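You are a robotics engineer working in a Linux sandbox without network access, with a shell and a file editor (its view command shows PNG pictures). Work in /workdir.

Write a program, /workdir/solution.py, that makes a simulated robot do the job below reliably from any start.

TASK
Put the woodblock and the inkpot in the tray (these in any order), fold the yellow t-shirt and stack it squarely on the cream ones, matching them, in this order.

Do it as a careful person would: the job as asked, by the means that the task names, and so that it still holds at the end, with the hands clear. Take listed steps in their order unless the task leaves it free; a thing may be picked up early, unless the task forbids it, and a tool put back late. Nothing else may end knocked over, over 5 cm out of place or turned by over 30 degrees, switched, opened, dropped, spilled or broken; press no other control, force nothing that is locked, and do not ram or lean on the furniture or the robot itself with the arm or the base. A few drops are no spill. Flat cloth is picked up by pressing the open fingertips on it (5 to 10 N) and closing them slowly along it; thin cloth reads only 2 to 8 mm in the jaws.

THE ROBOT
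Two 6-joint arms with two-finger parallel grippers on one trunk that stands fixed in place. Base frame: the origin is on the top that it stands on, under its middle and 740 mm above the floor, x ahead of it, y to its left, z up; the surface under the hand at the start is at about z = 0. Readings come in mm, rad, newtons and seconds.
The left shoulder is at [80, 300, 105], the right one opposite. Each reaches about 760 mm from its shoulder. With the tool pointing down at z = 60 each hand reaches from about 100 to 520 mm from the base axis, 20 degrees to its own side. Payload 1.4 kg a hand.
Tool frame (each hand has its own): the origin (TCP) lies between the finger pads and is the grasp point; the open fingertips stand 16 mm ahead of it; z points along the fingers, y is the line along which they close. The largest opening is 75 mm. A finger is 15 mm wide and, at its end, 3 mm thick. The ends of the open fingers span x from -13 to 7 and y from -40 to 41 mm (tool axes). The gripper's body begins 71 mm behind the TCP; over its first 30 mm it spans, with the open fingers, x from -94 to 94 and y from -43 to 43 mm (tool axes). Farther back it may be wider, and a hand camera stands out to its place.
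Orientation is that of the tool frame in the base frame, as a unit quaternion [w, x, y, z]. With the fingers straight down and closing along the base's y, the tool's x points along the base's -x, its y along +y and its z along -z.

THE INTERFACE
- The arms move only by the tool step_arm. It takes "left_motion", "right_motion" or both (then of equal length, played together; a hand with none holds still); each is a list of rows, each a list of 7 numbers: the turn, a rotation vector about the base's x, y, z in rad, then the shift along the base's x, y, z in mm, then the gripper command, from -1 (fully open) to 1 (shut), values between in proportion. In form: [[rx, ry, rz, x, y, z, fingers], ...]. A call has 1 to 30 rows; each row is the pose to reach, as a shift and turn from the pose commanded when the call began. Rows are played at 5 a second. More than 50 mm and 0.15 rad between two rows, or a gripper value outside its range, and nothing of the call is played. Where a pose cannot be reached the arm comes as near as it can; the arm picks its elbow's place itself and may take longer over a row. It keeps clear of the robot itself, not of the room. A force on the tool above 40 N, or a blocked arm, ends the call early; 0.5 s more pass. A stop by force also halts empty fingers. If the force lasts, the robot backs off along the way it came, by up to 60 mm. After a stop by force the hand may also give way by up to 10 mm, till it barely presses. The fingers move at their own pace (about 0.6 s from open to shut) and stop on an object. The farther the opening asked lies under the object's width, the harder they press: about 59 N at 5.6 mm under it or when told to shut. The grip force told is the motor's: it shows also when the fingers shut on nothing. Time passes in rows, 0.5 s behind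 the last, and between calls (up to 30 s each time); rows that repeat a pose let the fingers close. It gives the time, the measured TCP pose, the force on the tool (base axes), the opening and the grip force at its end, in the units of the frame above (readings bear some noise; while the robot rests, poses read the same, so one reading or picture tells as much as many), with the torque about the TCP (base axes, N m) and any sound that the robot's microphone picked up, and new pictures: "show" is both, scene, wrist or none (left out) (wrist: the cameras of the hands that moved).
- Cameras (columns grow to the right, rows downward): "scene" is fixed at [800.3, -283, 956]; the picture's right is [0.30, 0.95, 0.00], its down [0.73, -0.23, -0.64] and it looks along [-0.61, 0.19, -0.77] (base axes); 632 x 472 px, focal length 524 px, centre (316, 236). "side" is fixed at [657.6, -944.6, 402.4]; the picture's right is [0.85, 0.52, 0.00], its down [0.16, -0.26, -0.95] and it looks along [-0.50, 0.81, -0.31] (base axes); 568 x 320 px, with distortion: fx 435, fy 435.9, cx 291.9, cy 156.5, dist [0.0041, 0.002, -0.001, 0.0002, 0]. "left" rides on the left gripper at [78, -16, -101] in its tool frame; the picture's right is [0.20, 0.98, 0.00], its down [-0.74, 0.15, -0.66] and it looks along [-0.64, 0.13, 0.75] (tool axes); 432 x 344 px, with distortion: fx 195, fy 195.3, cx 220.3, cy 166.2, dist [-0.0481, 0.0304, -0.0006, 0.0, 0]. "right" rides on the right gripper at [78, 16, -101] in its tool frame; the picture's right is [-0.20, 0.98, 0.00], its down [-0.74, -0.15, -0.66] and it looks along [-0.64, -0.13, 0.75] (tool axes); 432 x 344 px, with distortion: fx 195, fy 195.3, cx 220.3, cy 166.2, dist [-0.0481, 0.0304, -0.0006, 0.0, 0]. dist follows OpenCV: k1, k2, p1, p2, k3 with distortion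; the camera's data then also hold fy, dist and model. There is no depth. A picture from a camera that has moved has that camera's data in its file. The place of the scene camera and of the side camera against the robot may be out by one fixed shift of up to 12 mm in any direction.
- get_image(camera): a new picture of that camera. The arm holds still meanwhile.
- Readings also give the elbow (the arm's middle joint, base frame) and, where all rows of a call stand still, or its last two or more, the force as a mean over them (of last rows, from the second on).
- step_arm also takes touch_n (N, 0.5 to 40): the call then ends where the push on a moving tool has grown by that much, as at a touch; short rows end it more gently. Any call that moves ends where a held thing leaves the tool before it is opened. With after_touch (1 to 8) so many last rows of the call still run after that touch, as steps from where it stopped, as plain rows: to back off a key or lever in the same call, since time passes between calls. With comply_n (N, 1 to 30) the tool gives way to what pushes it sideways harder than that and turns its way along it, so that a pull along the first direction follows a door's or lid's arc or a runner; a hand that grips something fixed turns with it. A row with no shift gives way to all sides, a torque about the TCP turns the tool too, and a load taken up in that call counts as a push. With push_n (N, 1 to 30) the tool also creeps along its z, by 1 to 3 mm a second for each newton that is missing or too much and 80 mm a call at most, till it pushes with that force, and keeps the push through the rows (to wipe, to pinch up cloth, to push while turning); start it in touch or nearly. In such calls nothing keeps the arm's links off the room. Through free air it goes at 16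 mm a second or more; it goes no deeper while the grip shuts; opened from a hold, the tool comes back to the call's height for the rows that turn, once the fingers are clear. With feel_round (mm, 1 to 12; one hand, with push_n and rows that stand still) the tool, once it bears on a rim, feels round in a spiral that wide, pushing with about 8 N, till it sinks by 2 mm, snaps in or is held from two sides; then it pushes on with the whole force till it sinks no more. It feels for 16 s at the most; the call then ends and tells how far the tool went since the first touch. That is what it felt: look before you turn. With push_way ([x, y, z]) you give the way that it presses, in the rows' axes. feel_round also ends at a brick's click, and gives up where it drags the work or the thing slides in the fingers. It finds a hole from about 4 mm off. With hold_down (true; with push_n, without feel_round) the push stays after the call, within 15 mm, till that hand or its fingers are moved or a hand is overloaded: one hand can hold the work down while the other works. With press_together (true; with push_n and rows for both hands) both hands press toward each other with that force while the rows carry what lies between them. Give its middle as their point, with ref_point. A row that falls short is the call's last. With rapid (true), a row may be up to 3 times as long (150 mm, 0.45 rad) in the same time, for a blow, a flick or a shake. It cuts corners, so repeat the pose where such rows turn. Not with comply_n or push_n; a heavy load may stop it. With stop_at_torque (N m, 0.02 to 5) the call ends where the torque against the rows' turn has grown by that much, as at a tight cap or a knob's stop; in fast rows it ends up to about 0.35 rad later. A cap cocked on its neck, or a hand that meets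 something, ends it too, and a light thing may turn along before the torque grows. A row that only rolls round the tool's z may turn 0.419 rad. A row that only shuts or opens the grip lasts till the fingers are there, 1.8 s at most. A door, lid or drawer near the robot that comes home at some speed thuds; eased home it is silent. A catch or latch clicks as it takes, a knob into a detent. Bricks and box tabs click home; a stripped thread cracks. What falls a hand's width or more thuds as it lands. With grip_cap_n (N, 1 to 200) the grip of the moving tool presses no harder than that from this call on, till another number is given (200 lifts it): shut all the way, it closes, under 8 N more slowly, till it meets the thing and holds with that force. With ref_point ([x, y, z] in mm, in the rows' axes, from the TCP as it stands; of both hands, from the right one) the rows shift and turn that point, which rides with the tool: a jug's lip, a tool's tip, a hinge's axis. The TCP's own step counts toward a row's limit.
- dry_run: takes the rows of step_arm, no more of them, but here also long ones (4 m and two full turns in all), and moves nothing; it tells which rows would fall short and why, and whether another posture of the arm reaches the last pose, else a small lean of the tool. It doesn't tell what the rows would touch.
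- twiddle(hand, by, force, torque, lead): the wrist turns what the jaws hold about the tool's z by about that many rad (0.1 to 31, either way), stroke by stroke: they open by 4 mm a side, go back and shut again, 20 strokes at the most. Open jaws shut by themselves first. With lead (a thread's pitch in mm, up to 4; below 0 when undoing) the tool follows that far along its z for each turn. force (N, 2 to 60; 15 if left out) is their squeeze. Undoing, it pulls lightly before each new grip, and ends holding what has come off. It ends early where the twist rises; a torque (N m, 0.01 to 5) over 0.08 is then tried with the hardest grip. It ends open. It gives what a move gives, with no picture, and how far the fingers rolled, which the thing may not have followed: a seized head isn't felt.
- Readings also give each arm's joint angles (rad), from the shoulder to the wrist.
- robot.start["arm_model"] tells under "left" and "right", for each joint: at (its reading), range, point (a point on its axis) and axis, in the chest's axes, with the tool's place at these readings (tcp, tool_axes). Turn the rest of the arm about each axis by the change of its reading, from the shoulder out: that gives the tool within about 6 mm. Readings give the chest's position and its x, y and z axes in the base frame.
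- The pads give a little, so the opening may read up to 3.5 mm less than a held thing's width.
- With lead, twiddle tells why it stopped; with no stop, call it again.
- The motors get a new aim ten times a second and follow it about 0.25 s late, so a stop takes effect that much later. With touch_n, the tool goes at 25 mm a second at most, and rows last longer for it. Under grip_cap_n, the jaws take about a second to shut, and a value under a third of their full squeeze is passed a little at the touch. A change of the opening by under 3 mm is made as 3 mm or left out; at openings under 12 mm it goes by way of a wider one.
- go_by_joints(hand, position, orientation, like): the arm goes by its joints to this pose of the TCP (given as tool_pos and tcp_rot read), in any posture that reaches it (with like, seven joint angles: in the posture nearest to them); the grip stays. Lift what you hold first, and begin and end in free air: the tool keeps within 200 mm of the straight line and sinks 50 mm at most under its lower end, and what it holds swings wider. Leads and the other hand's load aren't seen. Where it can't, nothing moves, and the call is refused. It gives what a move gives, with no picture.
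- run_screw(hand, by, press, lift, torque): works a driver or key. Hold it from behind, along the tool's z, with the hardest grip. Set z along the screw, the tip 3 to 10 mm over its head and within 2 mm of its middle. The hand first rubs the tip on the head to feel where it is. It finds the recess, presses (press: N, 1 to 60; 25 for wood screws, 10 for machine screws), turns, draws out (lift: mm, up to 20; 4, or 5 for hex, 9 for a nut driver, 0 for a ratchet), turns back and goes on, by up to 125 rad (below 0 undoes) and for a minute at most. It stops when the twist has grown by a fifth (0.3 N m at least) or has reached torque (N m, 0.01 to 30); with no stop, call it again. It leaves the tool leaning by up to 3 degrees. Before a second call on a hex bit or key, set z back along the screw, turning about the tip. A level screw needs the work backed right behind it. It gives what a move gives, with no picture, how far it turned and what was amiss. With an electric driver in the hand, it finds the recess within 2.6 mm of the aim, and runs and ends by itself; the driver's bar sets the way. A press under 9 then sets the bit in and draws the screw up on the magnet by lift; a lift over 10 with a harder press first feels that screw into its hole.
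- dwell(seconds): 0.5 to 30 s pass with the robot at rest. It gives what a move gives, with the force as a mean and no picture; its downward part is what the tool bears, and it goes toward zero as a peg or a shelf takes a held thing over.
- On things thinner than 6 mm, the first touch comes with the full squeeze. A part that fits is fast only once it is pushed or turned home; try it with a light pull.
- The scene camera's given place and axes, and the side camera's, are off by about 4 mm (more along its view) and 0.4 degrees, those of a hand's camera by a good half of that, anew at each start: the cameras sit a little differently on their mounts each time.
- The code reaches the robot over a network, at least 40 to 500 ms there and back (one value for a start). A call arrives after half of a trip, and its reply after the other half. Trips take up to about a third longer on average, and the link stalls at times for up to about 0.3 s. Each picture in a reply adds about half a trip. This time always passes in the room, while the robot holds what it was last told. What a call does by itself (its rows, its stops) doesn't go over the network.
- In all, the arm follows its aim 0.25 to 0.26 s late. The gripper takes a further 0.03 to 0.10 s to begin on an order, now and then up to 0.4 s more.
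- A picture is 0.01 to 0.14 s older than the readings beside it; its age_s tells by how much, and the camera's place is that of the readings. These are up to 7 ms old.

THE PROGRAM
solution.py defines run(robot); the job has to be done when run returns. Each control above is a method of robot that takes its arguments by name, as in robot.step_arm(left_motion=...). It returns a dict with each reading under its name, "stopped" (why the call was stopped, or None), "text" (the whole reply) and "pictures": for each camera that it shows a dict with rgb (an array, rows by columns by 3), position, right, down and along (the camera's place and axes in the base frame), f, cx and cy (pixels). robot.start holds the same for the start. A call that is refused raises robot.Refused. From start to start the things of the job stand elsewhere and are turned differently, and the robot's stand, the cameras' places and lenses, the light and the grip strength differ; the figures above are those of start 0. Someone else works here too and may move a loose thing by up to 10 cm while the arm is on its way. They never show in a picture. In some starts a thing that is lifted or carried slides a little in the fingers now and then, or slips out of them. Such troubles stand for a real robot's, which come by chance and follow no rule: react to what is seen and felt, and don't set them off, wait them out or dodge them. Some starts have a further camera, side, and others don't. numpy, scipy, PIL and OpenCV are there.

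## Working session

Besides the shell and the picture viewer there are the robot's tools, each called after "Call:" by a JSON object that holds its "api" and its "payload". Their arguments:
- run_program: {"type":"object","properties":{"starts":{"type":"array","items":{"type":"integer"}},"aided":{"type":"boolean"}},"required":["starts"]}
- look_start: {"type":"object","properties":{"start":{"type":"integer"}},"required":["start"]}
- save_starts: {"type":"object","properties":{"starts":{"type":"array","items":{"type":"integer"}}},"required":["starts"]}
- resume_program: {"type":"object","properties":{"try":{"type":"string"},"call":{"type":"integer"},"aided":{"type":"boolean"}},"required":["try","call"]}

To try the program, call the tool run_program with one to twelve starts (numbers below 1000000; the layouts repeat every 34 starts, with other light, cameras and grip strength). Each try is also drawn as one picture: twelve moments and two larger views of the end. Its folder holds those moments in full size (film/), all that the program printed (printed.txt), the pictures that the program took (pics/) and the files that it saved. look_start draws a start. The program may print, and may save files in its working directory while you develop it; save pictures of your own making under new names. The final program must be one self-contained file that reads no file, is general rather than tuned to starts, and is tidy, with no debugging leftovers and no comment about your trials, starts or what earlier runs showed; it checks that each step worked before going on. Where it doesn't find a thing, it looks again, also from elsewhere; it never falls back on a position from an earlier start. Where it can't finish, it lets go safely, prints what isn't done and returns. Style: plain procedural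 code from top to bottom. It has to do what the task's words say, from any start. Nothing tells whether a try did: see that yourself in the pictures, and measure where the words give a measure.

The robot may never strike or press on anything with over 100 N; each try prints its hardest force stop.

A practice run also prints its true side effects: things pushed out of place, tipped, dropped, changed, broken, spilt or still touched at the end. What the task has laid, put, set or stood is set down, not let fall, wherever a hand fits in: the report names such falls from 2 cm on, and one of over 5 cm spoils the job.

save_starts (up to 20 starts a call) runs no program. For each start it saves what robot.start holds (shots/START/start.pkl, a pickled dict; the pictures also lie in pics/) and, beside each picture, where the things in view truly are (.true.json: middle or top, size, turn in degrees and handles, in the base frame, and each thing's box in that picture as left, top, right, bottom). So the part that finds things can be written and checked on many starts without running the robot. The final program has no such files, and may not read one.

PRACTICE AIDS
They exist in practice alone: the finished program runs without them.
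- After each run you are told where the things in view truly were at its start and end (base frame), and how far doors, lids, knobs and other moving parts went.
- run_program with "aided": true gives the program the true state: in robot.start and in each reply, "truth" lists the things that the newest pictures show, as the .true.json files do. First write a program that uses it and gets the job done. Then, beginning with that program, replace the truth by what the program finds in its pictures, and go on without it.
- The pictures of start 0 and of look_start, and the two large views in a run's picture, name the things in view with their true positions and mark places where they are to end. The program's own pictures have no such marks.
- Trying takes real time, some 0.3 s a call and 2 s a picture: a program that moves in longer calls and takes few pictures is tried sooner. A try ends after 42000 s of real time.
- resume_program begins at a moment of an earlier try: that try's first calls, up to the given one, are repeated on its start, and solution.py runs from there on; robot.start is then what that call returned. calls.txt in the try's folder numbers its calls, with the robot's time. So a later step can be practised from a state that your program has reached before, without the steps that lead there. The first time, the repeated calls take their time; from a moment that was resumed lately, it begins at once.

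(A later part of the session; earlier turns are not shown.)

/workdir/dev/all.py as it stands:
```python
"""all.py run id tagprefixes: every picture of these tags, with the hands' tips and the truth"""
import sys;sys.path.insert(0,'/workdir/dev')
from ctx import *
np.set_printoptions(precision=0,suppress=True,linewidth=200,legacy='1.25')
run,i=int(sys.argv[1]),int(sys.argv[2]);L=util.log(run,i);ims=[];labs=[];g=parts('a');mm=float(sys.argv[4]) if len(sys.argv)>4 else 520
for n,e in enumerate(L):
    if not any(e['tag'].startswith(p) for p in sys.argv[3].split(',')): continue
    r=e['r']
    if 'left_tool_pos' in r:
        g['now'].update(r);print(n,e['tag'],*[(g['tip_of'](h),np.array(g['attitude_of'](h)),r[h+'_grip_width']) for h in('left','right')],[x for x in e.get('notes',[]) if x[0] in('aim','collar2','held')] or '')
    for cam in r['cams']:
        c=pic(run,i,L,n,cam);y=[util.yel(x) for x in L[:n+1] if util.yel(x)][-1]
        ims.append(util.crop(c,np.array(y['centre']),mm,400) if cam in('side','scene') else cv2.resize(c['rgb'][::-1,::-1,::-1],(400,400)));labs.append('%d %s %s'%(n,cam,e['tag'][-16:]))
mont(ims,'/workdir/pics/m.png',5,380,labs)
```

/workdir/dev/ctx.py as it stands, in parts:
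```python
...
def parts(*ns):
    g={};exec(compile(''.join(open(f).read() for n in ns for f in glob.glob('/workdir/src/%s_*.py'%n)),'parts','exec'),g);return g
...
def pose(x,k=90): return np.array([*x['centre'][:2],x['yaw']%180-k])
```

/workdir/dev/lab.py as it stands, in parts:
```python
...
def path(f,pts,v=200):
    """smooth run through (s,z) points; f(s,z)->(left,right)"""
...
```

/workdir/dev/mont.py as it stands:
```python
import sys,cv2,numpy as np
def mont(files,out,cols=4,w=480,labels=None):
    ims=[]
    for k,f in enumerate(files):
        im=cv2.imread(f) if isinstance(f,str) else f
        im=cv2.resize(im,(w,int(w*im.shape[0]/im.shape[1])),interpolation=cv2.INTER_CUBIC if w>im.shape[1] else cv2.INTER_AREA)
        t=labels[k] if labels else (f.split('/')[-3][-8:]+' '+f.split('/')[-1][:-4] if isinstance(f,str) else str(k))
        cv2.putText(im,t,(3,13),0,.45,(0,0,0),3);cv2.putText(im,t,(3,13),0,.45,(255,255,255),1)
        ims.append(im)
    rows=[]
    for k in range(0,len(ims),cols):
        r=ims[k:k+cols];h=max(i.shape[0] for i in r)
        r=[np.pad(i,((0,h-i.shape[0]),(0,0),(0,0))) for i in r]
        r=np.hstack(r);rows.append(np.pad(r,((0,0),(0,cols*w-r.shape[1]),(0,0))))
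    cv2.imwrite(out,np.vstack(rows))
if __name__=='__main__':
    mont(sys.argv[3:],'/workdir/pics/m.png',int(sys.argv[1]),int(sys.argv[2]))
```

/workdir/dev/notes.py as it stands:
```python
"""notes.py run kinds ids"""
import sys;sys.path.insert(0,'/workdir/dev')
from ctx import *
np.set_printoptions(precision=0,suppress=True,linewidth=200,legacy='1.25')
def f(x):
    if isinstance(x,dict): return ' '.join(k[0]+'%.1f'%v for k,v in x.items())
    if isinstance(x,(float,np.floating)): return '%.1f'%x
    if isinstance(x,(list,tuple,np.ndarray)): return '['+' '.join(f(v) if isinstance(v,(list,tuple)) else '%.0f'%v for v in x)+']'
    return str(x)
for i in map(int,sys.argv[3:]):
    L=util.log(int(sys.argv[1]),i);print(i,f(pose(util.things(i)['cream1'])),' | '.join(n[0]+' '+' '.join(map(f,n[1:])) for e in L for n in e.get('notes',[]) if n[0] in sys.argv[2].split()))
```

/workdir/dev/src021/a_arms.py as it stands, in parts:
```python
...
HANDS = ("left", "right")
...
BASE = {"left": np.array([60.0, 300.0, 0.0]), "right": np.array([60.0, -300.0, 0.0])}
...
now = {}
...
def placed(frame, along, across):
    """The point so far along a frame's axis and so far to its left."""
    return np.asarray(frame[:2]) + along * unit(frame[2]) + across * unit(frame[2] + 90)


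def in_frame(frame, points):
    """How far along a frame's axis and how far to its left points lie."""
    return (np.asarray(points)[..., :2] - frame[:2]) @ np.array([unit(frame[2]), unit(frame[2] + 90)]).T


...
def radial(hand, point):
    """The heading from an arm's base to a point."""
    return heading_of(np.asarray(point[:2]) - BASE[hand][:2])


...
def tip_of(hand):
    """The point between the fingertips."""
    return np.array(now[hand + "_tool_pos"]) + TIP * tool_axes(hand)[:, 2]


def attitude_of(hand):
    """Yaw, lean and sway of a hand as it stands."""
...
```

View /workdir/pics/m.png

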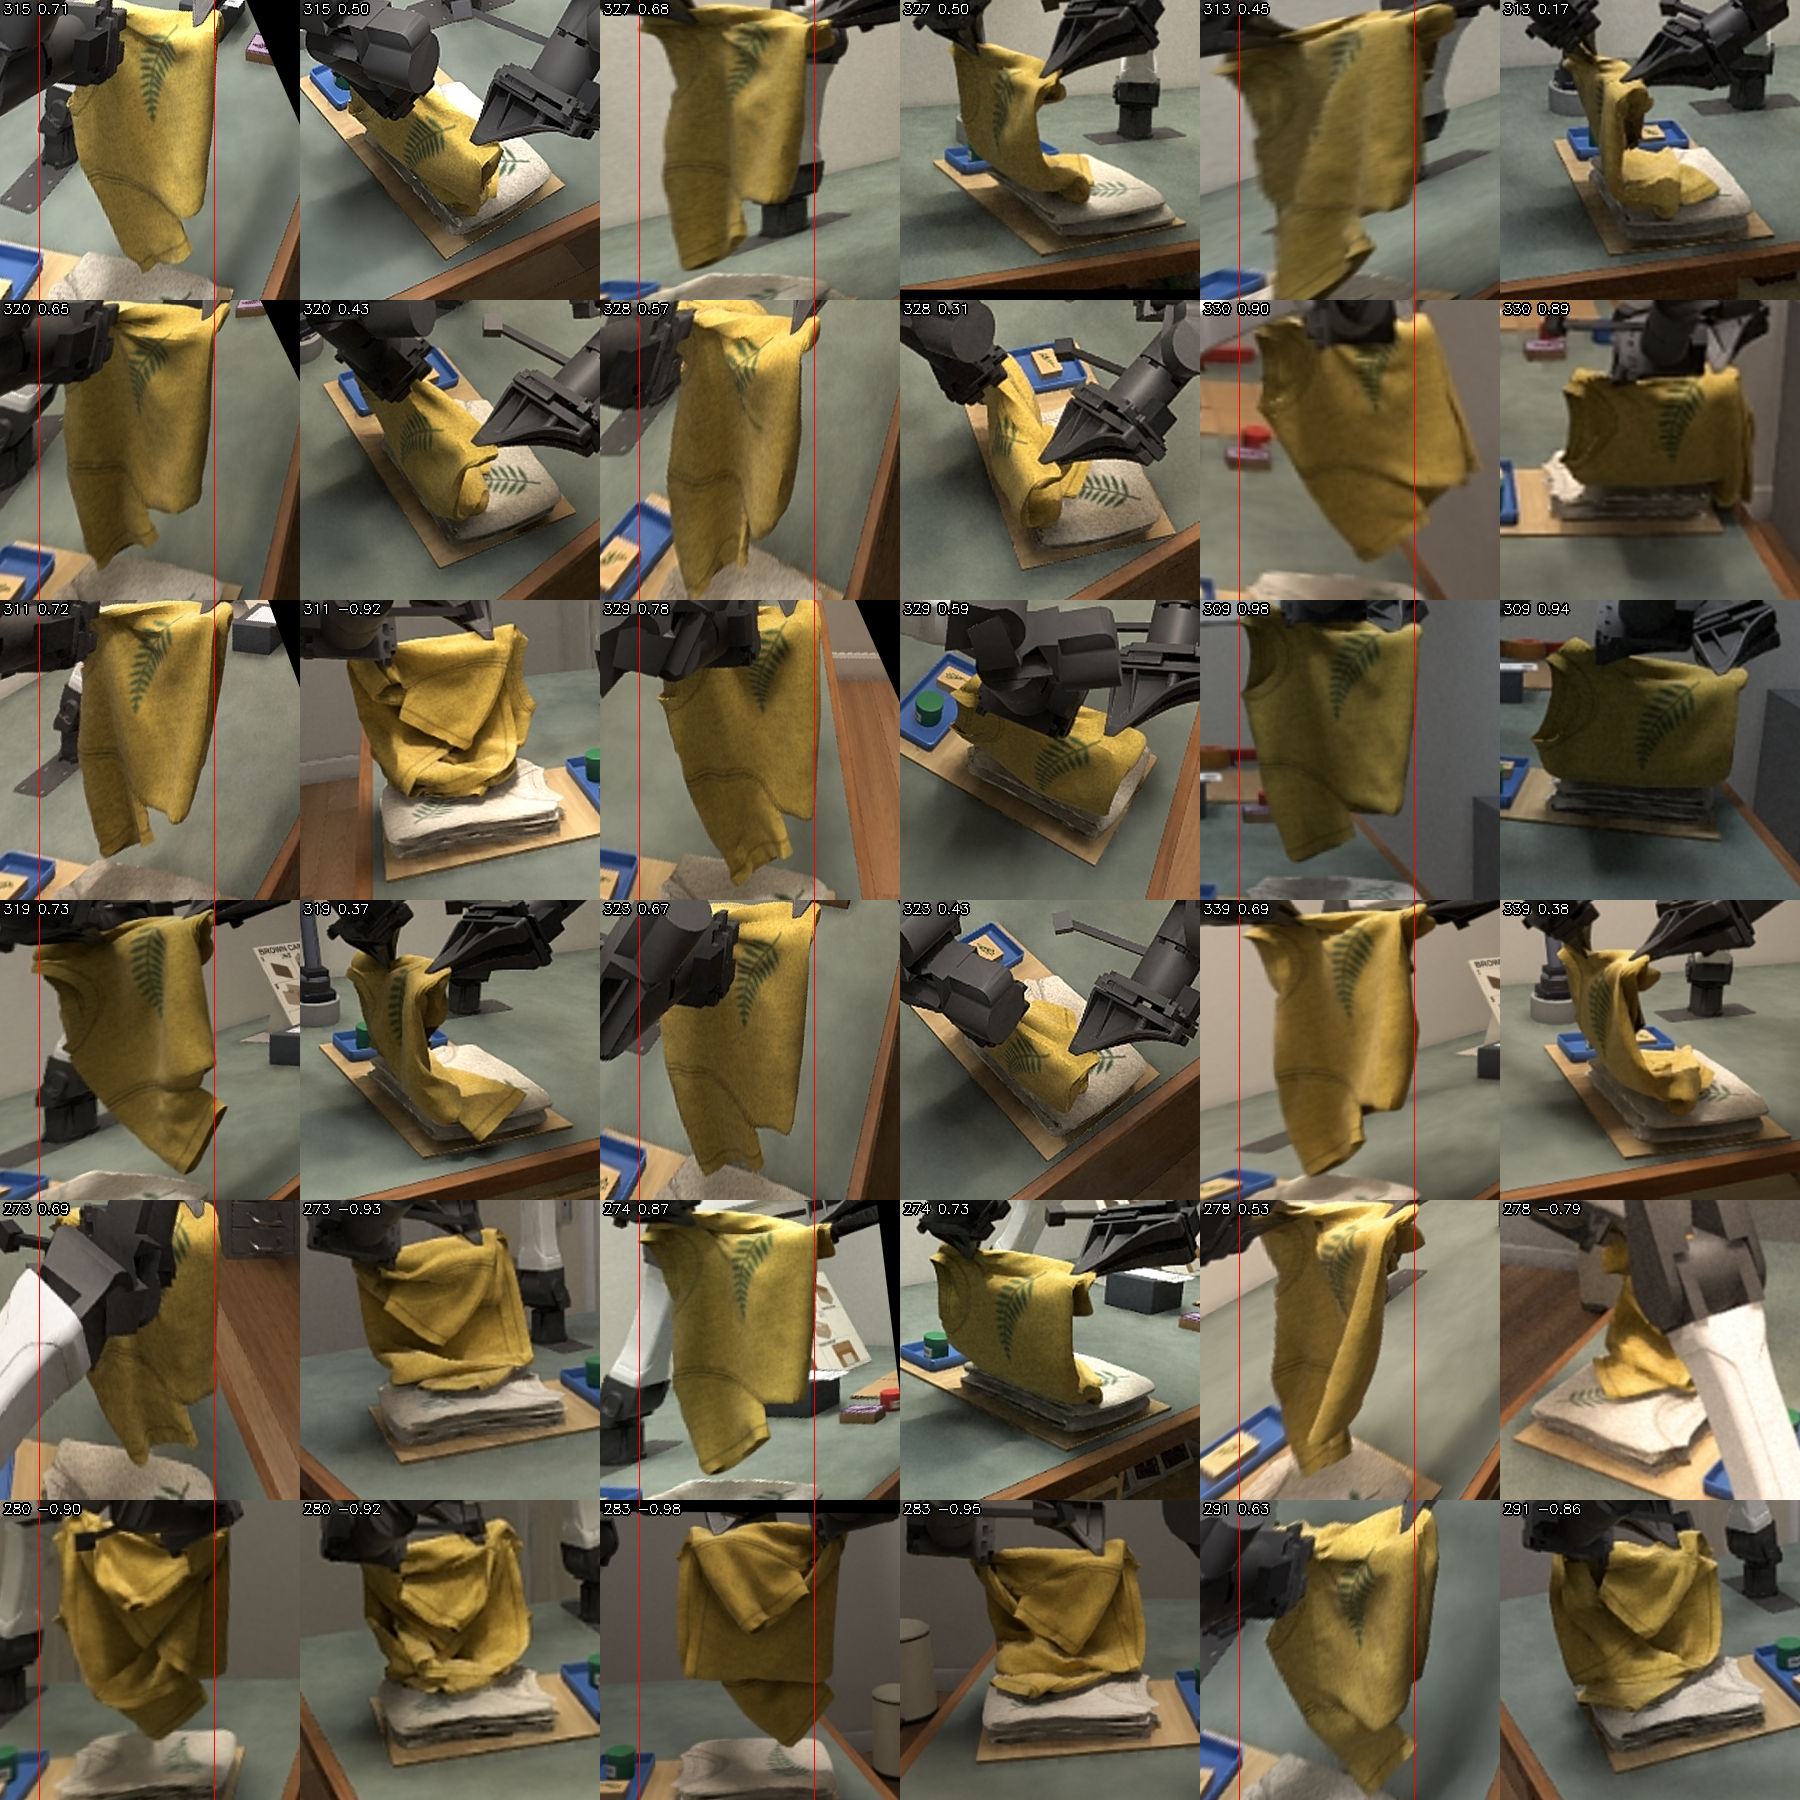

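```bash
cd /workdir; cat > dev/t42.py <<'E'
"""side pinches: aim, slide, skew, result. RUN:ids ..."""
import sys;sys.path.insert(0,'/workdir/dev')
from ctx import *
g=parts('a','b','c','e');globals().update({k:v for k,v in g.items() if k[0]!='_'})
np.set_printoptions(precision=0,suppress=True,linewidth=220,legacy='1.25');R=[]
for spec in sys.argv[1:]:
  run,ids=spec.split(':');run=int(run)
  for i in map(int,ids.split(',')):
    L=util.log(run,i)
    def tips(n):
        for e in L[:n+1]: now.update(e['r'])
        return {h:tip_of(h) for h in HANDS}
    def pile(n): return pose([x for e in L[:n+1] for x in e['r'].get('truth') or [] if x['name'].startswith('folded') and x['centre'][2]>30][-1])
    N=lambda k:[x for e in L for x in e.get('notes',[]) if x[0]==k]
    f=[n for n,e in enumerate(L) if e['tag']=='fold_sides.carry'];col=N('lengths')[0][2];aim={x[1]:x[2] for x in N('aim')};t=tips(f[0]-1);lean=attitude_of('right')[1]
    got={h:in_frame(col,t[h]) for h in HANDS};off={h:aim[h][1]-87 for h in HANDS}
    t2=tips(f[-1]);P2=pile(len(L)-1);y=[util.yel(e) for e in L if util.yel(e)][-1];oc=in_frame(P2,y['own_corners']);E=N('end')[0]
    sk=got['right'][1]-got['left'][1];dv={h:got[h][1]-aim[h][1] for h in HANDS}
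    print(i,'%2d'%(i%34),'head%5.1f'%(col[2]-pile(f[0])[2]),'off%4d%4d'%(off['left'],off['right']),'got',got['left'],got['right'],'dv%4d%4d'%(dv['left'],dv['right']),'lean%3d'%lean,'skew%4d'%sk,'len',np.array(N('lengths')[0][1]),'D',oc[3],E[1],E[2],E[3],E[4])
    R.append((sk,dv['right']-dv['left'],off['right']-off['left'],oc[3][0],E[3][0],E[3][1],lean,dv['right']))
np.set_printoptions(precision=2);print(np.corrcoef(np.array(R).T));print(np.mean(R,0),np.std(R,0))
E
python3 dev/t42.py 21:315,327,313,320,328,330,311,329,309,319,323,339 20:273,274,278,280,282,283,288,291,292,298,301 | sed 's/array//g'; python3 dev/t37.py 21:315,327,313,320,328,330,311,329,309,319,323,339 | tail -30
```

```text
315  9 head  0.5 off   1  -1 got [211.  81.] [88. 82.] dv  -6  -3 lean 21 skew   1 len [226. 226. 228.] D [18. 47.] [-97. -82.] [118.  90.] [-98.  -2.] 40.0
327 21 head  2.3 off  -1   1 got [221.  86.] [80. 88.] dv   0   0 lean 22 skew   2 len [242. 248. 248.] D [-22.  15.] [-106. -104.] [113.  76.] [-112.   -6.] 35.0
313  7 head  1.8 off -10  10 got [188.  73.] [ 75. 111.] dv  -3  14 lean 25 skew  37 len [218. 218. 218.] D [58. 26.] [-107.  -81.] [118. 103.] [-91.  -9.] 36.0
320 14 head  2.2 off   3  -3 got [212.  91.] [75. 80.] dv   0  -3 lean 27 skew -10 len [228. 228. 224.] D [-32.  29.] [-125.  -86.] [105. 102.] [-122.    7.] 32.0
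328 22 head  0.5 off   6  -6 got [219.  91.] [82. 83.] dv  -2   2 lean 21 skew  -7 len [238. 234. 234.] D [-16.  22.] [-121.  -88.] [112.  93.] [-120.   11.] 33.0
330 24 head -0.0 off   0   0 got [208.  87.] [81. 93.] dv   0   6 lean 21 skew   6 len [224. 226. 226.] D [27. 44.] [-91. -79.] [167.  95.] [-92.  10.] 33.0
311  5 head  1.7 off   3  -3 got [208.  89.] [70. 79.] dv  -1  -4 lean 21 skew -10 len [226. 230. 230.] D [-13.  14.] [-104.  -78.] [120.  84.] [-107.    6.] 53.0
329 23 head -0.5 off  -1   1 got [193.  81.] [75. 90.] dv  -4   1 lean 21 skew   9 len [212. 216. 216.] D [ 4. 20.] [-117.  -78.] [96. 93.] [-114.   -6.] 39.0
309  3 head  1.0 off   1  -1 got [211.  85.] [73. 83.] dv  -3  -2 lean 21 skew  -1 len [242. 234. 236.] D [-49.  29.] [-112.  -88.] [118.  94.] [-110.   11.] 35.0
319 13 head  1.6 off  -9   9 got [198.  74.] [ 77. 105.] dv  -3   9 lean 38 skew  31 len [216. 220. 218.] D [89. 40.] [-107.  -90.] [118. 101.] [-86. -11.] 36.0
323 17 head  1.2 off   2  -2 got [200.  88.] [75. 79.] dv  -1  -4 lean 21 skew  -8 len [216. 220. 220.] D [-30.  38.] [-107.  -89.] [99. 93.] [-111.    9.] 34.0
339 33 head  0.0 off   1  -1 got [203.  87.] [73. 90.] dv  -1   4 lean 22 skew   3 len [216. 214. 210.] D [ 4. 26.] [-113.  -79.] [112.  89.] [-112.    0.] 42.0
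273  1 head  0.3 off   2  -2 got [211.  87.] [73. 86.] dv  -2   0 lean 27 skew  -1 len [210. 226. 226. 226. 226.] D [-10.  18.] [-110.  -85.] [110.  85.] [-97.  14.] 32.0
274  2 head  1.6 off  -2   2 got [218.  83.] [69. 86.] dv  -1  -3 lean 26 skew   2 len [214. 228. 236. 240.  nan] D [ 8. 13.] [-109. -100.] [117.  84.] [-105.  -14.] 28.0
278  6 head  0.3 off   3  -3 got [196.  85.] [77. 88.] dv  -5   3 lean 21 skew   2 len [242. 222. 216. 218. 216.] D [10. 22.] [ -93. -105.] [110.  91.] [-100.    3.] 33.0
280  8 head  0.5 off   0   0 got [205.  85.] [72. 91.] dv  -1   4 lean 22 skew   5 len [230. 226. 216. 218. 220.] D [19. 14.] [-104.  -82.] [110.  82.] [-104.   -8.] 46.0
282 10 head -1.0 off   0   0 got [206.  86.] [66. 91.] dv  -1   3 lean 22 skew   5 len [230. 242. 232. 226. 220.] D [15.  2.] [ -91. -109.] [113.  80.] [-97.  -2.] 35.0
283 11 head  2.3 off -11  11 got [222.  76.] [ 74. 105.] dv   0   5 lean 26 skew  28 len [200. 214. 218. 224. 230.] D [41. 27.] [-110.  -84.] [121.  72.] [-93. -12.] 37.0
288 16 head  0.9 off   3  -3 got [215.  85.] [81. 84.] dv  -5   0 lean 21 skew   0 len [246. 234. 224. 226. 220.] D [-1. 27.] [-112.  -89.] [108.  88.] [-107.  -17.] 34.0
291 19 head  1.8 off   0   0 got [215.  84.] [79. 98.] dv  -2  10 lean 30 skew  14 len [224. 228. 228. 228. 228.] D [63. 59.] [-85. -80.] [120. 100.] [-84.  -1.] 42.0
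292 20 head  2.2 off   2  -2 got [213.  83.] [105.  82.] dv  -6  -2 lean 22 skew   0 len [246. 232. 232. 234. 232.] D [-22.   8.] [-100.  -91.] [117.  87.] [-101.    1.] 43.0
298 26 head  0.9 off  -3   3 got [194.  81.] [68. 89.] dv  -1  -2 lean 32 skew   7 len [226. 226. 220. 218. 214.] D [39. -4.] [-107.  -89.] [116.  97.] [-81. -11.] 39.0
301 29 head  0.6 off   0   0 got [225.  85.] [74. 81.] dv  -1  -5 lean 21 skew  -4 len [204. 220. 240. 240. 238.] D [17. 23.] [-112. -103.] [123.  80.] [-113.  -10.] 33.0
[[ 1.    0.75  0.91  0.82  0.67 -0.52  0.55  0.8 ]
 [ 0.75  1.    0.42  0.66  0.53 -0.19  0.29  0.93]
 [ 0.91  0.42  1.    0.73  0.6  -0.6   0.58  0.52]
 [ 0.82  0.66  0.73  1.    0.78 -0.55  0.65  0.7 ]
 [ 0.67  0.53  0.6   0.78  1.   -0.29  0.61  0.52]
 [-0.52 -0.19 -0.6  -0.55 -0.29  1.   -0.31 -0.17]
 [ 0.55  0.29  0.58  0.65  0.61 -0.31  1.    0.36]
 [ 0.8   0.93  0.52  0.7   0.52 -0.17  0.36  1.  ]]
[   4.82    4.06    0.77    9.34 -102.53   -1.65   24.46    1.56] [12.44  5.63  8.99 32.58 10.92  8.93  4.41  5.21]
```

```bash
cd /workdir; cat dev/t37.py; python3 dev/notes.py 021 "sight" 315 327 313 320 328 330 311 329 309 319 323 339
```

```text
"""sight fits: scene guess (red), fit (blue), truth (green)"""
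import sys;sys.path.insert(0,'/workdir/dev')
from ctx import *
np.set_printoptions(precision=0,suppress=True,linewidth=200,legacy='1.25')
g=parts('a','b');globals().update({k:v for k,v in g.items() if k[0]!='_'});ims=[];labs=[]
for spec in sys.argv[1:]:
  run,ids=spec.split(':');run=int(run)
  for i in map(int,ids.split(',')):
    L=util.log(run,i);T=None
    for k,e in enumerate(L):
        for x in e['r'].get('truth') or []:
            if x['name'].startswith('folded') and x['centre'][2]>30: T=pose(x)
        for n in e.get('notes',[]):
            if n[0]=='sight':
                at(g,run,i,k);h=n[1];c=look(h);sc=n[3];fit=pile_beside(h,sc);im=c['rgb'][...,::-1].copy()
                s=likeness(c,"pile's corner");cv2.drawContours(im,cv2.findContours((s>0).astype(np.uint8),cv2.RETR_LIST,cv2.CHAIN_APPROX_NONE)[0],-1,(255,0,255),1)
                for fr,cc in((sc,(0,0,255)),(fit,(255,0,0)),(T,(0,255,0))):
                    O=np.vstack([np.linspace(a,b,8) for a,b in zip(PILE_OUTLINE,np.roll(PILE_OUTLINE,-1,0))])
                    p,d=project(c,at_height([placed(fr,*q) for q in O],48))
                    for a,b,da,db in zip(p,np.roll(p,-1,0),d,np.roll(d,-1)):
                        if min(da,db)>20: cv2.line(im,tuple(a.astype(int)),tuple(b.astype(int)),cc,1)
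                ims.append(im);labs.append('%d %s %s'%(i,h[0],in_frame(T,fit)))
mont(ims,'/workdir/pics/m.png',4,432,labs)
315 [339 78 7] sight left [-13 -0] [350 76 8] | sight right [-23 -2] [350 76 8]
327 [342 5 7] sight left [4 5] [336 -6 8] | sight right [7 8] [336 -6 8]
313 [394 28 -1] sight left [0 -4] [394 28 0] | sight right [-11 19] [394 28 0]
320 [368 34 -12] sight left [-11 6] [374 30 -11] | sight right [-13 -2] [374 30 -11]
328 [389 -15 -15] sight left [-20 10] [396 -24 -14] | sight right [-18 -5] [396 -24 -14]
330 [404 100 7] sight left [0 -104] [398 16 0] | sight right [-7 -19] [398 16 0]
311 [415 97 1] sight left [-11 6] [404 12 3] | sight right [-4 -2] [404 12 3]
329 [433 110 -8] sight left [-15 -0] [418 -10 -8] | sight right [-27 4] [418 -10 -8]
309 [430 -12 -9] sight left [-1 6] [434 -22 -8] | sight right [-0 2] [434 -22 -8]
319 [382 62 -1] sight left [4 -13] [372 78 0] | sight right [4 7] [372 78 0]
323 [353 -2 2] sight left [-16 10] [362 -7 3] | sight right [-7 4] [362 -7 3]
339 [402 20 -3] sight left [-23 21] [412 4 -3] | sight right [-21 18] [412 4 -3]
```

```bash
cd /workdir; python3 dev/t37.py 21:313,319,330,328,320,311,339,329
```

```text
(no output)
```

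View /workdir/pics/m.png

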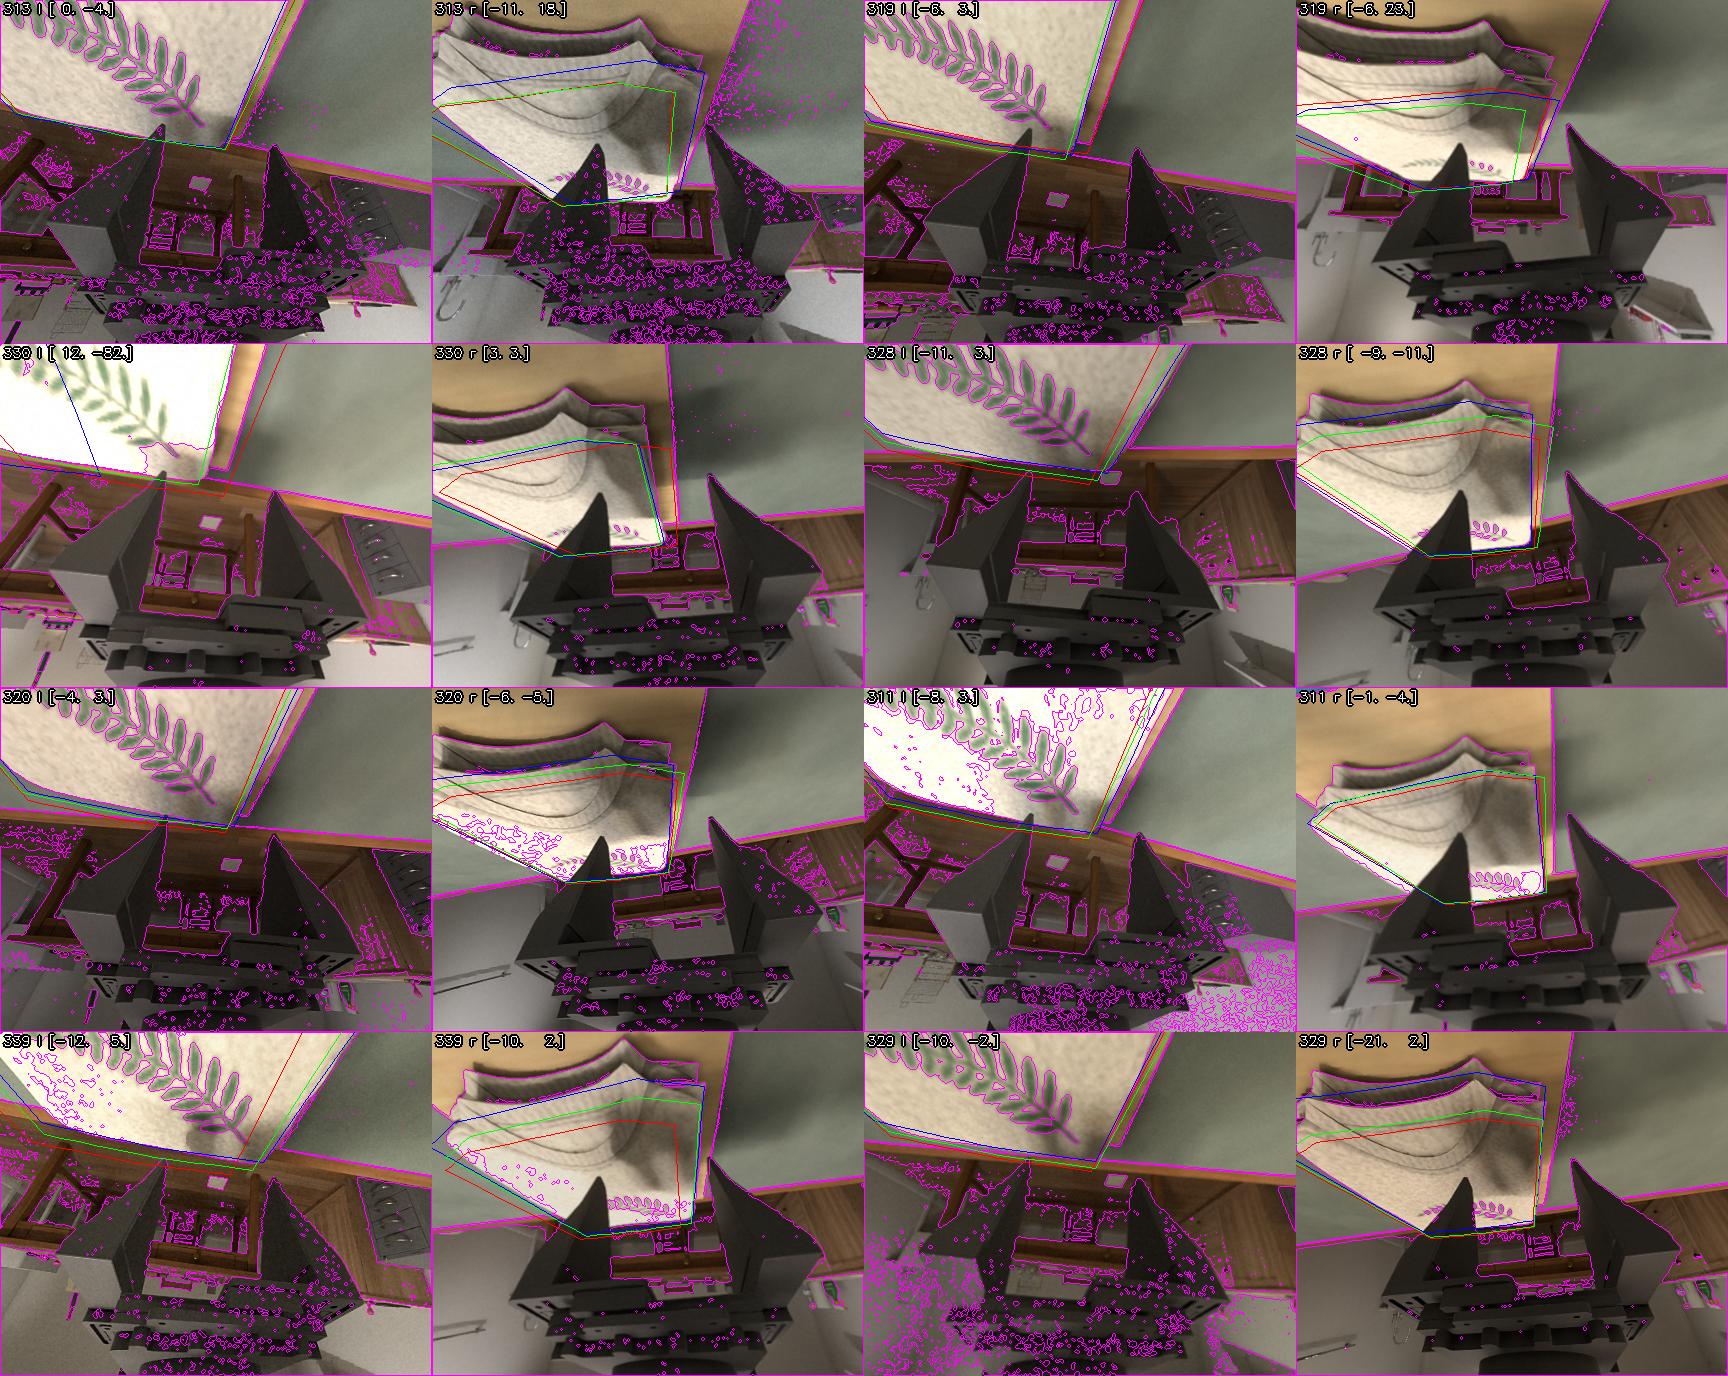

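```bash
cd /workdir; cat > dev/t43.py <<'E'
"""side pinches step by step (collar frame, minus the aim). RUN:ids ..."""
import sys;sys.path.insert(0,'/workdir/dev')
from ctx import *
g=parts('a','b','c','e');globals().update({k:v for k,v in g.items() if k[0]!='_'})
np.set_printoptions(precision=0,suppress=True,linewidth=220,legacy='1.25');h=sys.argv[1]
for spec in sys.argv[2:]:
  run,ids=spec.split(':');run=int(run)
  for i in map(int,ids.split(',')):
    L=util.log(run,i);N=lambda k:[x for e in L for x in e.get('notes',[]) if x[0]==k];col=N('lengths')[0][2];a=[x for x in N('aim') if x[1]==h][0];aim=a[2]+.8*(a[3]-a[2]);out=[];on=False
    for n,e in enumerate(L):
        now.update(e['r'])
        if any(x[0]=='aim' for x in e.get('notes',[])): on=[x for x in e['notes'] if x[0]=='aim'][0][1]==h;A=np.array(attitude_of(h)) if on else None;att=A if on else globals().get('att')
        if on and e['tag'].startswith('take_side') and 'let_go' not in e['tag']: out.append('%s%s'%('P' if e['args'].get('push_n') else '',np.r_[in_frame(col,tip_of(h))-aim,tip_of(h)[2]].round().astype(int).tolist()))
    p=placed(col,*aim);print(i,'r%d'%np.linalg.norm(p-BASE[h][:2]),'rad%d'%(radial(h,p)-col[2]),att-[col[2],0,0],*out)
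E
python3 dev/t43.py right 21:315,327,313,320,328,330,311,329,309,319,323,339 20:273,274,278,280,282,283,288,291,292,298,301
```

```text
315 r467 rad53 [-0. 20. -0.] [-5, 0, 82] [-4, -1, 55] P[-3, -5, 50] [6, 0, 55] P[8, -4, 51]
327 r412 rad48 [-0. 19. -0.] [-3, -5, 87] [-5, 3, 57] P[-2, 0, 54]
313 r478 rad54 [ 1. 25.  1.] [1, -1, 83] [-4, 3, 67] P[0, 16, 65] [0, 5, 65] P[3, 14, 63]
320 r466 rad66 [ 1. 25.  0.] [3, 4, 80] [-5, 0, 60] P[-1, -3, 54]
328 r439 rad63 [ 0. 20.  0.] [-5, 1, 89] [-1, 1, 56] P[0, 3, 52]
330 r445 rad52 [-0. 20.  1.] [8, 4, 84] [-3, -2, 59] P[1, 8, 56] [7, 2, 59] P[10, 6, 55]
311 r451 rad48 [ 1. 20.  0.] [7, 0, 83] [-4, 1, 57] P[-3, -5, 54]
329 r459 rad58 [ 0. 20.  0.] [5, 2, 83] [-4, 0, 58] P[-1, 1, 54]
309 r470 rad53 [ 0. 20.  0.] [4, -3, 81] [-4, 1, 57] P[-4, -2, 53]
319 r508 rad58 [ 5. 35. -0.] [-2, -3, 82] [-8, 0, 67] P[-2, 9, 63]
323 r417 rad52 [ 0. 20.  0.] [1, 1, 89] [-4, -1, 56] P[-3, -5, 54]
339 r464 rad56 [ 0. 20.  0.] [5, 1, 84] [-2, 1, 59] P[2, 5, 55]
273 r467 rad63 [ 0. 25.  0.] [6, -1, 81] [-5, 0, 59] P[-2, 1, 55]
274 r481 rad52 [ 0. 25.  1.] [2, 2, 87] [-8, -3, 61] P[-5, -4, 57]
278 r414 rad63 [ 0. 20.  0.] [2, 1, 87] [-2, 1, 56] P[1, 4, 53]
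280 r467 rad57 [-0. 20.  0.] [7, -2, 82] [-6, 1, 59] P[-2, 4, 55]
282 r459 rad46 [-0. 20.  0.] [15, 0, 87] [-5, 1, 58] P[-1, 4, 56]
283 r490 rad43 [ 0. 27.  2.] [6, 6, 96] [-5, 0, 62] P[0, 6, 60]
288 r422 rad55 [ 0. 20.  0.] [-3, -1, 88] [-2, 1, 57] P[0, 1, 55]
291 r481 rad61 [ 0. 30.  0.] [11, -5, 85] [-6, 3, 66] P[-3, 12, 63] [-1, 4, 65] P[3, 13, 63] [6, 3, 64] P[10, 11, 63]
292 r410 rad50 [ 1. 19.  1.] [-9, 3, 90] [-2, -3, 54] P[0, -5, 50] [6, 0, 57] P[9, -4, 50] [16, 1, 66] P[18, -3, 50]
298 r491 rad59 [ 5. 30.  0.] [11, 0, 86] [-7, -1, 62] P[0, -2, 59]
301 r469 rad57 [-0. 20.  0.] [4, 0, 79] [-7, 1, 63] P[-6, -6, 55]
```

```bash
cd /workdir; cat > dev/t44.py <<'E'
"""regression of the sleeve's end on skew and heights"""
import sys;sys.path.insert(0,'/workdir/dev')
from ctx import *
g=parts('a','b','c','e');globals().update({k:v for k,v in g.items() if k[0]!='_'})
np.set_printoptions(precision=0,suppress=True,linewidth=220,legacy='1.25');R=[]
for spec in sys.argv[1:]:
  run,ids=spec.split(':');run=int(run)
  for i in map(int,ids.split(',')):
    L=util.log(run,i)
    def tips(n):
        for e in L[:n+1]: now.update(e['r'])
        return {h:tip_of(h) for h in HANDS}
    def pile(n): return pose([x for e in L[:n+1] for x in e['r'].get('truth') or [] if x['name'].startswith('folded') and x['centre'][2]>30][-1])
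    N=lambda k:[x for e in L for x in e.get('notes',[]) if x[0]==k]
    f=[n for n,e in enumerate(L) if e['tag']=='fold_sides.carry' and 'left_tool_pos' in e['r']];col=N('lengths')[0][2];aim={x[1]:x[2] for x in N('aim')};t=tips(f[0]-1)
    zp={h:tips(max(n for n,e in enumerate(L) if e['tag']=='take_side.pinch' and e['args'].get('push_n') and h+'_motion' in e['args']))[h][2] for h in HANDS}
    got={h:in_frame(col,t[h]) for h in HANDS};off={h:aim[h][1]-87 for h in HANDS};P=pile(f[0]);T=[tips(n) for n in f]
    P2=pile(len(L)-1);y=[util.yel(e) for e in L if util.yel(e)][-1];oc=in_frame(P2,y['own_corners']);E=N('end')[0];dv={h:got[h][1]-aim[h][1] for h in HANDS}
    row=(off['right']-off['left'],dv['right']-dv['left'],zp['right']-zp['left'],T[0]['left'][2]-T[0]['right'][2],T[1]['left'][2]-T[1]['right'][2],got['left'][0]-got['right'][0]-np.linalg.norm(T[1]['left']-T[1]['right']),np.median(N('lengths')[0][1][:3]),oc[3][0],E[3][0],E[3][1],(E[1][0]+E[2][0])/2,(E[1][1]+E[2][1])/2)
    R.append(row);print(i,np.array(row),np.array([zp['left'],zp['right']]),np.r_[in_frame(P,T[-1]['left']),in_frame(P,T[-1]['right'])])
R=np.array(R);np.set_printoptions(precision=2);print('off dv dzpinch dzhang dztouch slack len | D necku neckv midu midv');print(np.corrcoef(R.T)[:7].round(2));print(R.mean(0),R.std(0))
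for k in(7,8,9):
  for cols in([0,1],[2],[2,4],[0,2],[0,1,2,4],[0,2,4,5]):
    A=np.c_[R[:,cols],np.ones(len(R))];b=np.linalg.lstsq(A,R[:,k],rcond=None)[0];r=R[:,k]-A@b;s=np.sqrt(r@r/(len(R)-A.shape[1]));print(k,cols,b,'+-',s*np.sqrt(np.diag(np.linalg.inv(A.T@A))),round(s,1))
E
python3 dev/t44.py 21:315,327,313,320,328,311,329,309,319,323,339 20:273,274,278,280,282,283,288,291,292,298,301
```

```text
315 [ -2.   3.  -1.  -6.   2. -12. 226.  18. -98.  -2.  10.   4.] [52. 51.] [ 87.  68. -45.  62.]
327 [   3.   -1.   -0.    1.    4.   -7.  248.  -22. -112.   -6.    3.  -14.] [55. 54.] [ 94.  63. -57.  61.]
313 [ 20.  18.   8.   5.   5.  -7. 218.  58. -91.  -9.   5.  11.] [55. 63.] [ 79.  72. -45.  85.]
320 [  -7.   -4.    0.   -5.    3.  -13.  228.  -32. -122.    7.  -10.    8.] [54. 54.] [ 88.  76. -55.  65.]
328 [ -13.    6.    1.   -9.   -7.  -12.  234.  -16. -120.   11.   -5.    3.] [51. 52.] [ 89.  72. -57.  60.]
311 [  -7.   -3.    1.   -4.    8.   -9.  230.  -13. -107.    6.    8.    3.] [53. 54.] [ 89.  76. -59.  65.]
329 [   4.    5.   -0.   -5.    1.   -5.  216.    4. -114.   -6.  -10.    7.] [54. 54.] [ 73.  69. -52.  70.]
309 [  -3.    2.   -8.   -8.   -2.   -4.  236.  -49. -110.   11.    3.    3.] [61. 53.] [ 97.  72. -50.  64.]
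319 [ 18.  13.  13.  -2.   3.   1. 218.  89. -86. -11.   6.   6.] [50. 63.] [ 81.  79. -53.  89.]
323 [  -5.   -3.    2.   -4.    4.   -9.  220.  -30. -111.    9.   -4.    2.] [51. 54.] [ 86.  78. -50.  67.]
339 [  -3.    7.    4.   -6.    9.   -7.  214.    4. -112.    0.   -1.    5.] [51. 55.] [ 81.  75. -58.  69.]
273 [ -4.   3.  -0.   3.  -3.  -8. 226. -10. -97.  14.  -0.   0.] [55. 55.] [100.  66. -49.  61.]
274 [   5.   -3.    2.   -8.    7.   -8.  228.    8. -105.  -14.    4.   -8.] [55. 57.] [100.  63. -60.  64.]
278 [  -7.    9.    2.  -10.    2.   -8.  222.   10. -100.    3.    9.   -7.] [51. 53.] [ 81.  71. -49.  64.]
280 [   0.    6.    2.   -8.    6.   -5.  226.   19. -104.   -8.    3.    0.] [53. 55.] [ 90.  70. -53.  69.]
282 [ -0.   5.   4.  -4.   1.  -6. 232.  15. -97.  -2.  11. -15.] [52. 56.] [ 95.  64. -54.  65.]
283 [ 23.   5.   7.  -5.   5.  -3. 214.  41. -93. -12.   6.  -6.] [53. 60.] [102.  69. -59.  88.]
288 [  -7.    6.    5.  -13.    6.   -6.  234.   -1. -107.  -17.   -2.   -0.] [49. 55.] [ 93.  73. -49.  65.]
291 [  2.  13.  10. -12.  15.  -5. 228.  63. -84.  -1.  17.  10.] [52. 63.] [ 98.  89. -48.  88.]
292 [  -5.    4.   -5.   -8.    0.  -12.  232.  -22. -101.    1.    8.   -2.] [54. 50.] [ 90.  62. -27.  55.]
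298 [  8.  -0.   7.   5.  -0.  -7. 226.  39. -81. -11.   4.   4.] [52. 59.] [ 91.  61. -45.  67.]
301 [  -0.   -4.   -4.  -13.    3.   -8.  220.   17. -113.  -10.    5.  -11.] [58. 55.] [107.  62. -53.  60.]
off dv dzpinch dzhang dztouch slack len | D necku neckv midu midv
[[ 1.    0.42  0.56  0.44  0.22  0.65 -0.45  0.73  0.61 -0.62  0.24  0.05]
 [ 0.42  1.    0.59  0.06  0.19  0.47 -0.3   0.65  0.52 -0.22  0.31  0.38]
 [ 0.56  0.59  1.    0.24  0.47  0.5  -0.38  0.82  0.64 -0.45  0.23  0.3 ]
 [ 0.44  0.06  0.24  1.   -0.27  0.09 -0.06  0.15  0.34  0.04 -0.13  0.17]
 [ 0.22  0.19  0.47 -0.27  1.    0.25 -0.21  0.39  0.24 -0.38  0.39  0.15]
 [ 0.65  0.47  0.5   0.09  0.25  1.   -0.28  0.58  0.49 -0.43  0.21  0.04]
 [-0.45 -0.3  -0.38 -0.06 -0.21 -0.28  1.   -0.49 -0.23  0.19  0.1  -0.33]]
[   0.8     3.96    2.4    -5.33    3.25   -7.21  226.05    8.55 -102.99   -2.17    3.3     0.08] [ 9.19  5.74  4.69  5.07  4.46  3.1   8.11 33.1  10.95  8.79  6.57  7.24]
7 [0, 1] [ 2.01  2.42 -2.65] +- [0.51 0.82 5.28] 20.0
7 [2] [ 5.76 -5.28] +- [0.91 4.8 ] 20.0
7 [2, 4] [ 5.72  0.09 -5.49] +- [1.06 1.11 5.49] 20.6
7 [0, 2] [ 1.45  4.17 -2.61] +- [0.47 0.93 4.12] 16.8
7 [0, 1, 2, 4] [ 1.36  1.27  3.15  0.44 -6.54] +- [0.47 0.77 1.14 0.9  4.92] 16.5
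7 [0, 2, 4, 5] [1.38 4.   0.25 0.42 0.08] +- [ 0.58  1.09  0.96  1.64 13.57] 17.7
8 [0, 1] [   0.57    0.62 -105.89] +- [0.22 0.35 2.28] 8.7
8 [2] [   1.5  -106.58] +- [0.4  2.11] 8.8
8 [2, 4] [   1.57   -0.18 -106.19] +- [0.46 0.49 2.41] 9.0
8 [0, 2] [   0.44    1.01 -105.78] +- [0.23 0.46 2.04] 8.3
8 [0, 1, 2, 4] [   0.41    0.33    0.85   -0.08 -106.37] +- [0.24 0.4  0.6  0.47 2.56] 8.6
8 [0, 2, 4, 5] [   0.38    1.05   -0.14    0.26 -103.46] +- [0.29 0.54 0.48 0.81 6.69] 8.7
9 [0, 1] [-0.61  0.08 -2.  ] +- [0.19 0.3  1.95] 7.4
9 [2] [-0.85 -0.14] +- [0.37 1.97] 8.2
9 [2, 4] [-0.65 -0.44  0.81] +- [0.42 0.45 2.2 ] 8.2
9 [0, 2] [-0.51 -0.28 -1.08] +- [0.21 0.4  1.79] 7.3
9 [0, 1, 2, 4] [-0.54  0.19 -0.18 -0.47 -0.52] +- [0.21 0.34 0.51 0.4  2.19] 7.4
9 [0, 2, 4, 5] [-0.53 -0.05 -0.5   0.01  0.07] +- [0.24 0.46 0.4  0.69 5.68] 7.4
```

```bash
cd /workdir; python3 dev/notes.py 021 "laid end" 315 327 313 320 328 330 311 329 309 319 323 339; python3 dev/all.py 21 311 halve,take_side,fold_sides,pat.pat,flaws.side 420| tail -4
```

```text
315 [339 78 7] laid [-99 -82] [116 90] [-98 -2] 53.0 | end [-97 -82] [118 90] [-98 -2] 40.0
327 [342 5 7] laid [-125 -91] [113 75] [-111 7] 45.0 | end [-106 -104] [113 76] [-112 -6] 35.0
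313 [394 28 -1] laid [-110 -76] [112 91] [-93 -6] 51.0 | end [-107 -81] [118 103] [-91 -9] 36.0
320 [368 34 -12] laid [-127 -83] [107 102] [-122 10] 40.0 | end [-125 -86] [105 102] [-122 7] 32.0
328 [389 -15 -15] laid [-129 -84] [110 75] [-121 13] 44.0 | end [-121 -88] [112 93] [-120 11] 33.0
330 [404 100 7] laid [-111 -78] [159 94] [-93 13] 42.0 | end [-91 -79] [167 95] [-92 10] 33.0
311 [415 97 1] laid [-106 -73] [120 88] [-109 13] 62.0 | end [-104 -78] [120 84] [-107 6] 53.0
329 [433 110 -8] laid [-111 -75] [102 94] [-115 -1] 48.0 | end [-117 -78] [96 93] [-114 -6] 39.0
309 [430 -12 -9] laid [-112 -84] [120 93] [-108 15] 50.0 | end [-112 -88] [118 94] [-110 11] 35.0
319 [382 62 -1] laid [-107 -90] [116 98] [-85 -11] 44.0 | end [-107 -90] [118 101] [-86 -11] 36.0
323 [353 -2 2] laid [-122 -87] [101 91] [-112 9] 47.0 | end [-107 -89] [99 93] [-111 9] 34.0
339 [402 20 -3] laid [-113 -77] [112 89] [-112 1] 53.0 | end [-113 -79] [112 89] [-112 0] 42.0
56 fold_sides.let_go (array([488., 114., 103.]), array([  3.,   6., -49.]), 23.8) (array([331.,  79., 100.]), array([ 4., 20., -0.]), 24.4) 
60 pat.pat (array([422., -54., 116.]), array([-44.,  25.,   0.]), 29.8) (array([ 289., -300.,  168.]), array([-0., 15.,  5.]), 24.4) 
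61 pat.pat (array([351., -56., 111.]), array([-51.,  20.,  -0.]), 29.8) (array([ 289., -300.,  168.]), array([-0., 15.,  5.]), 24.4) 
63 pat.pat (array([294., 299., 172.]), array([ 1., 15.,  0.]), 29.8) (array([485., -53., 117.]), array([30., 26.,  0.]), 30.6) 
```

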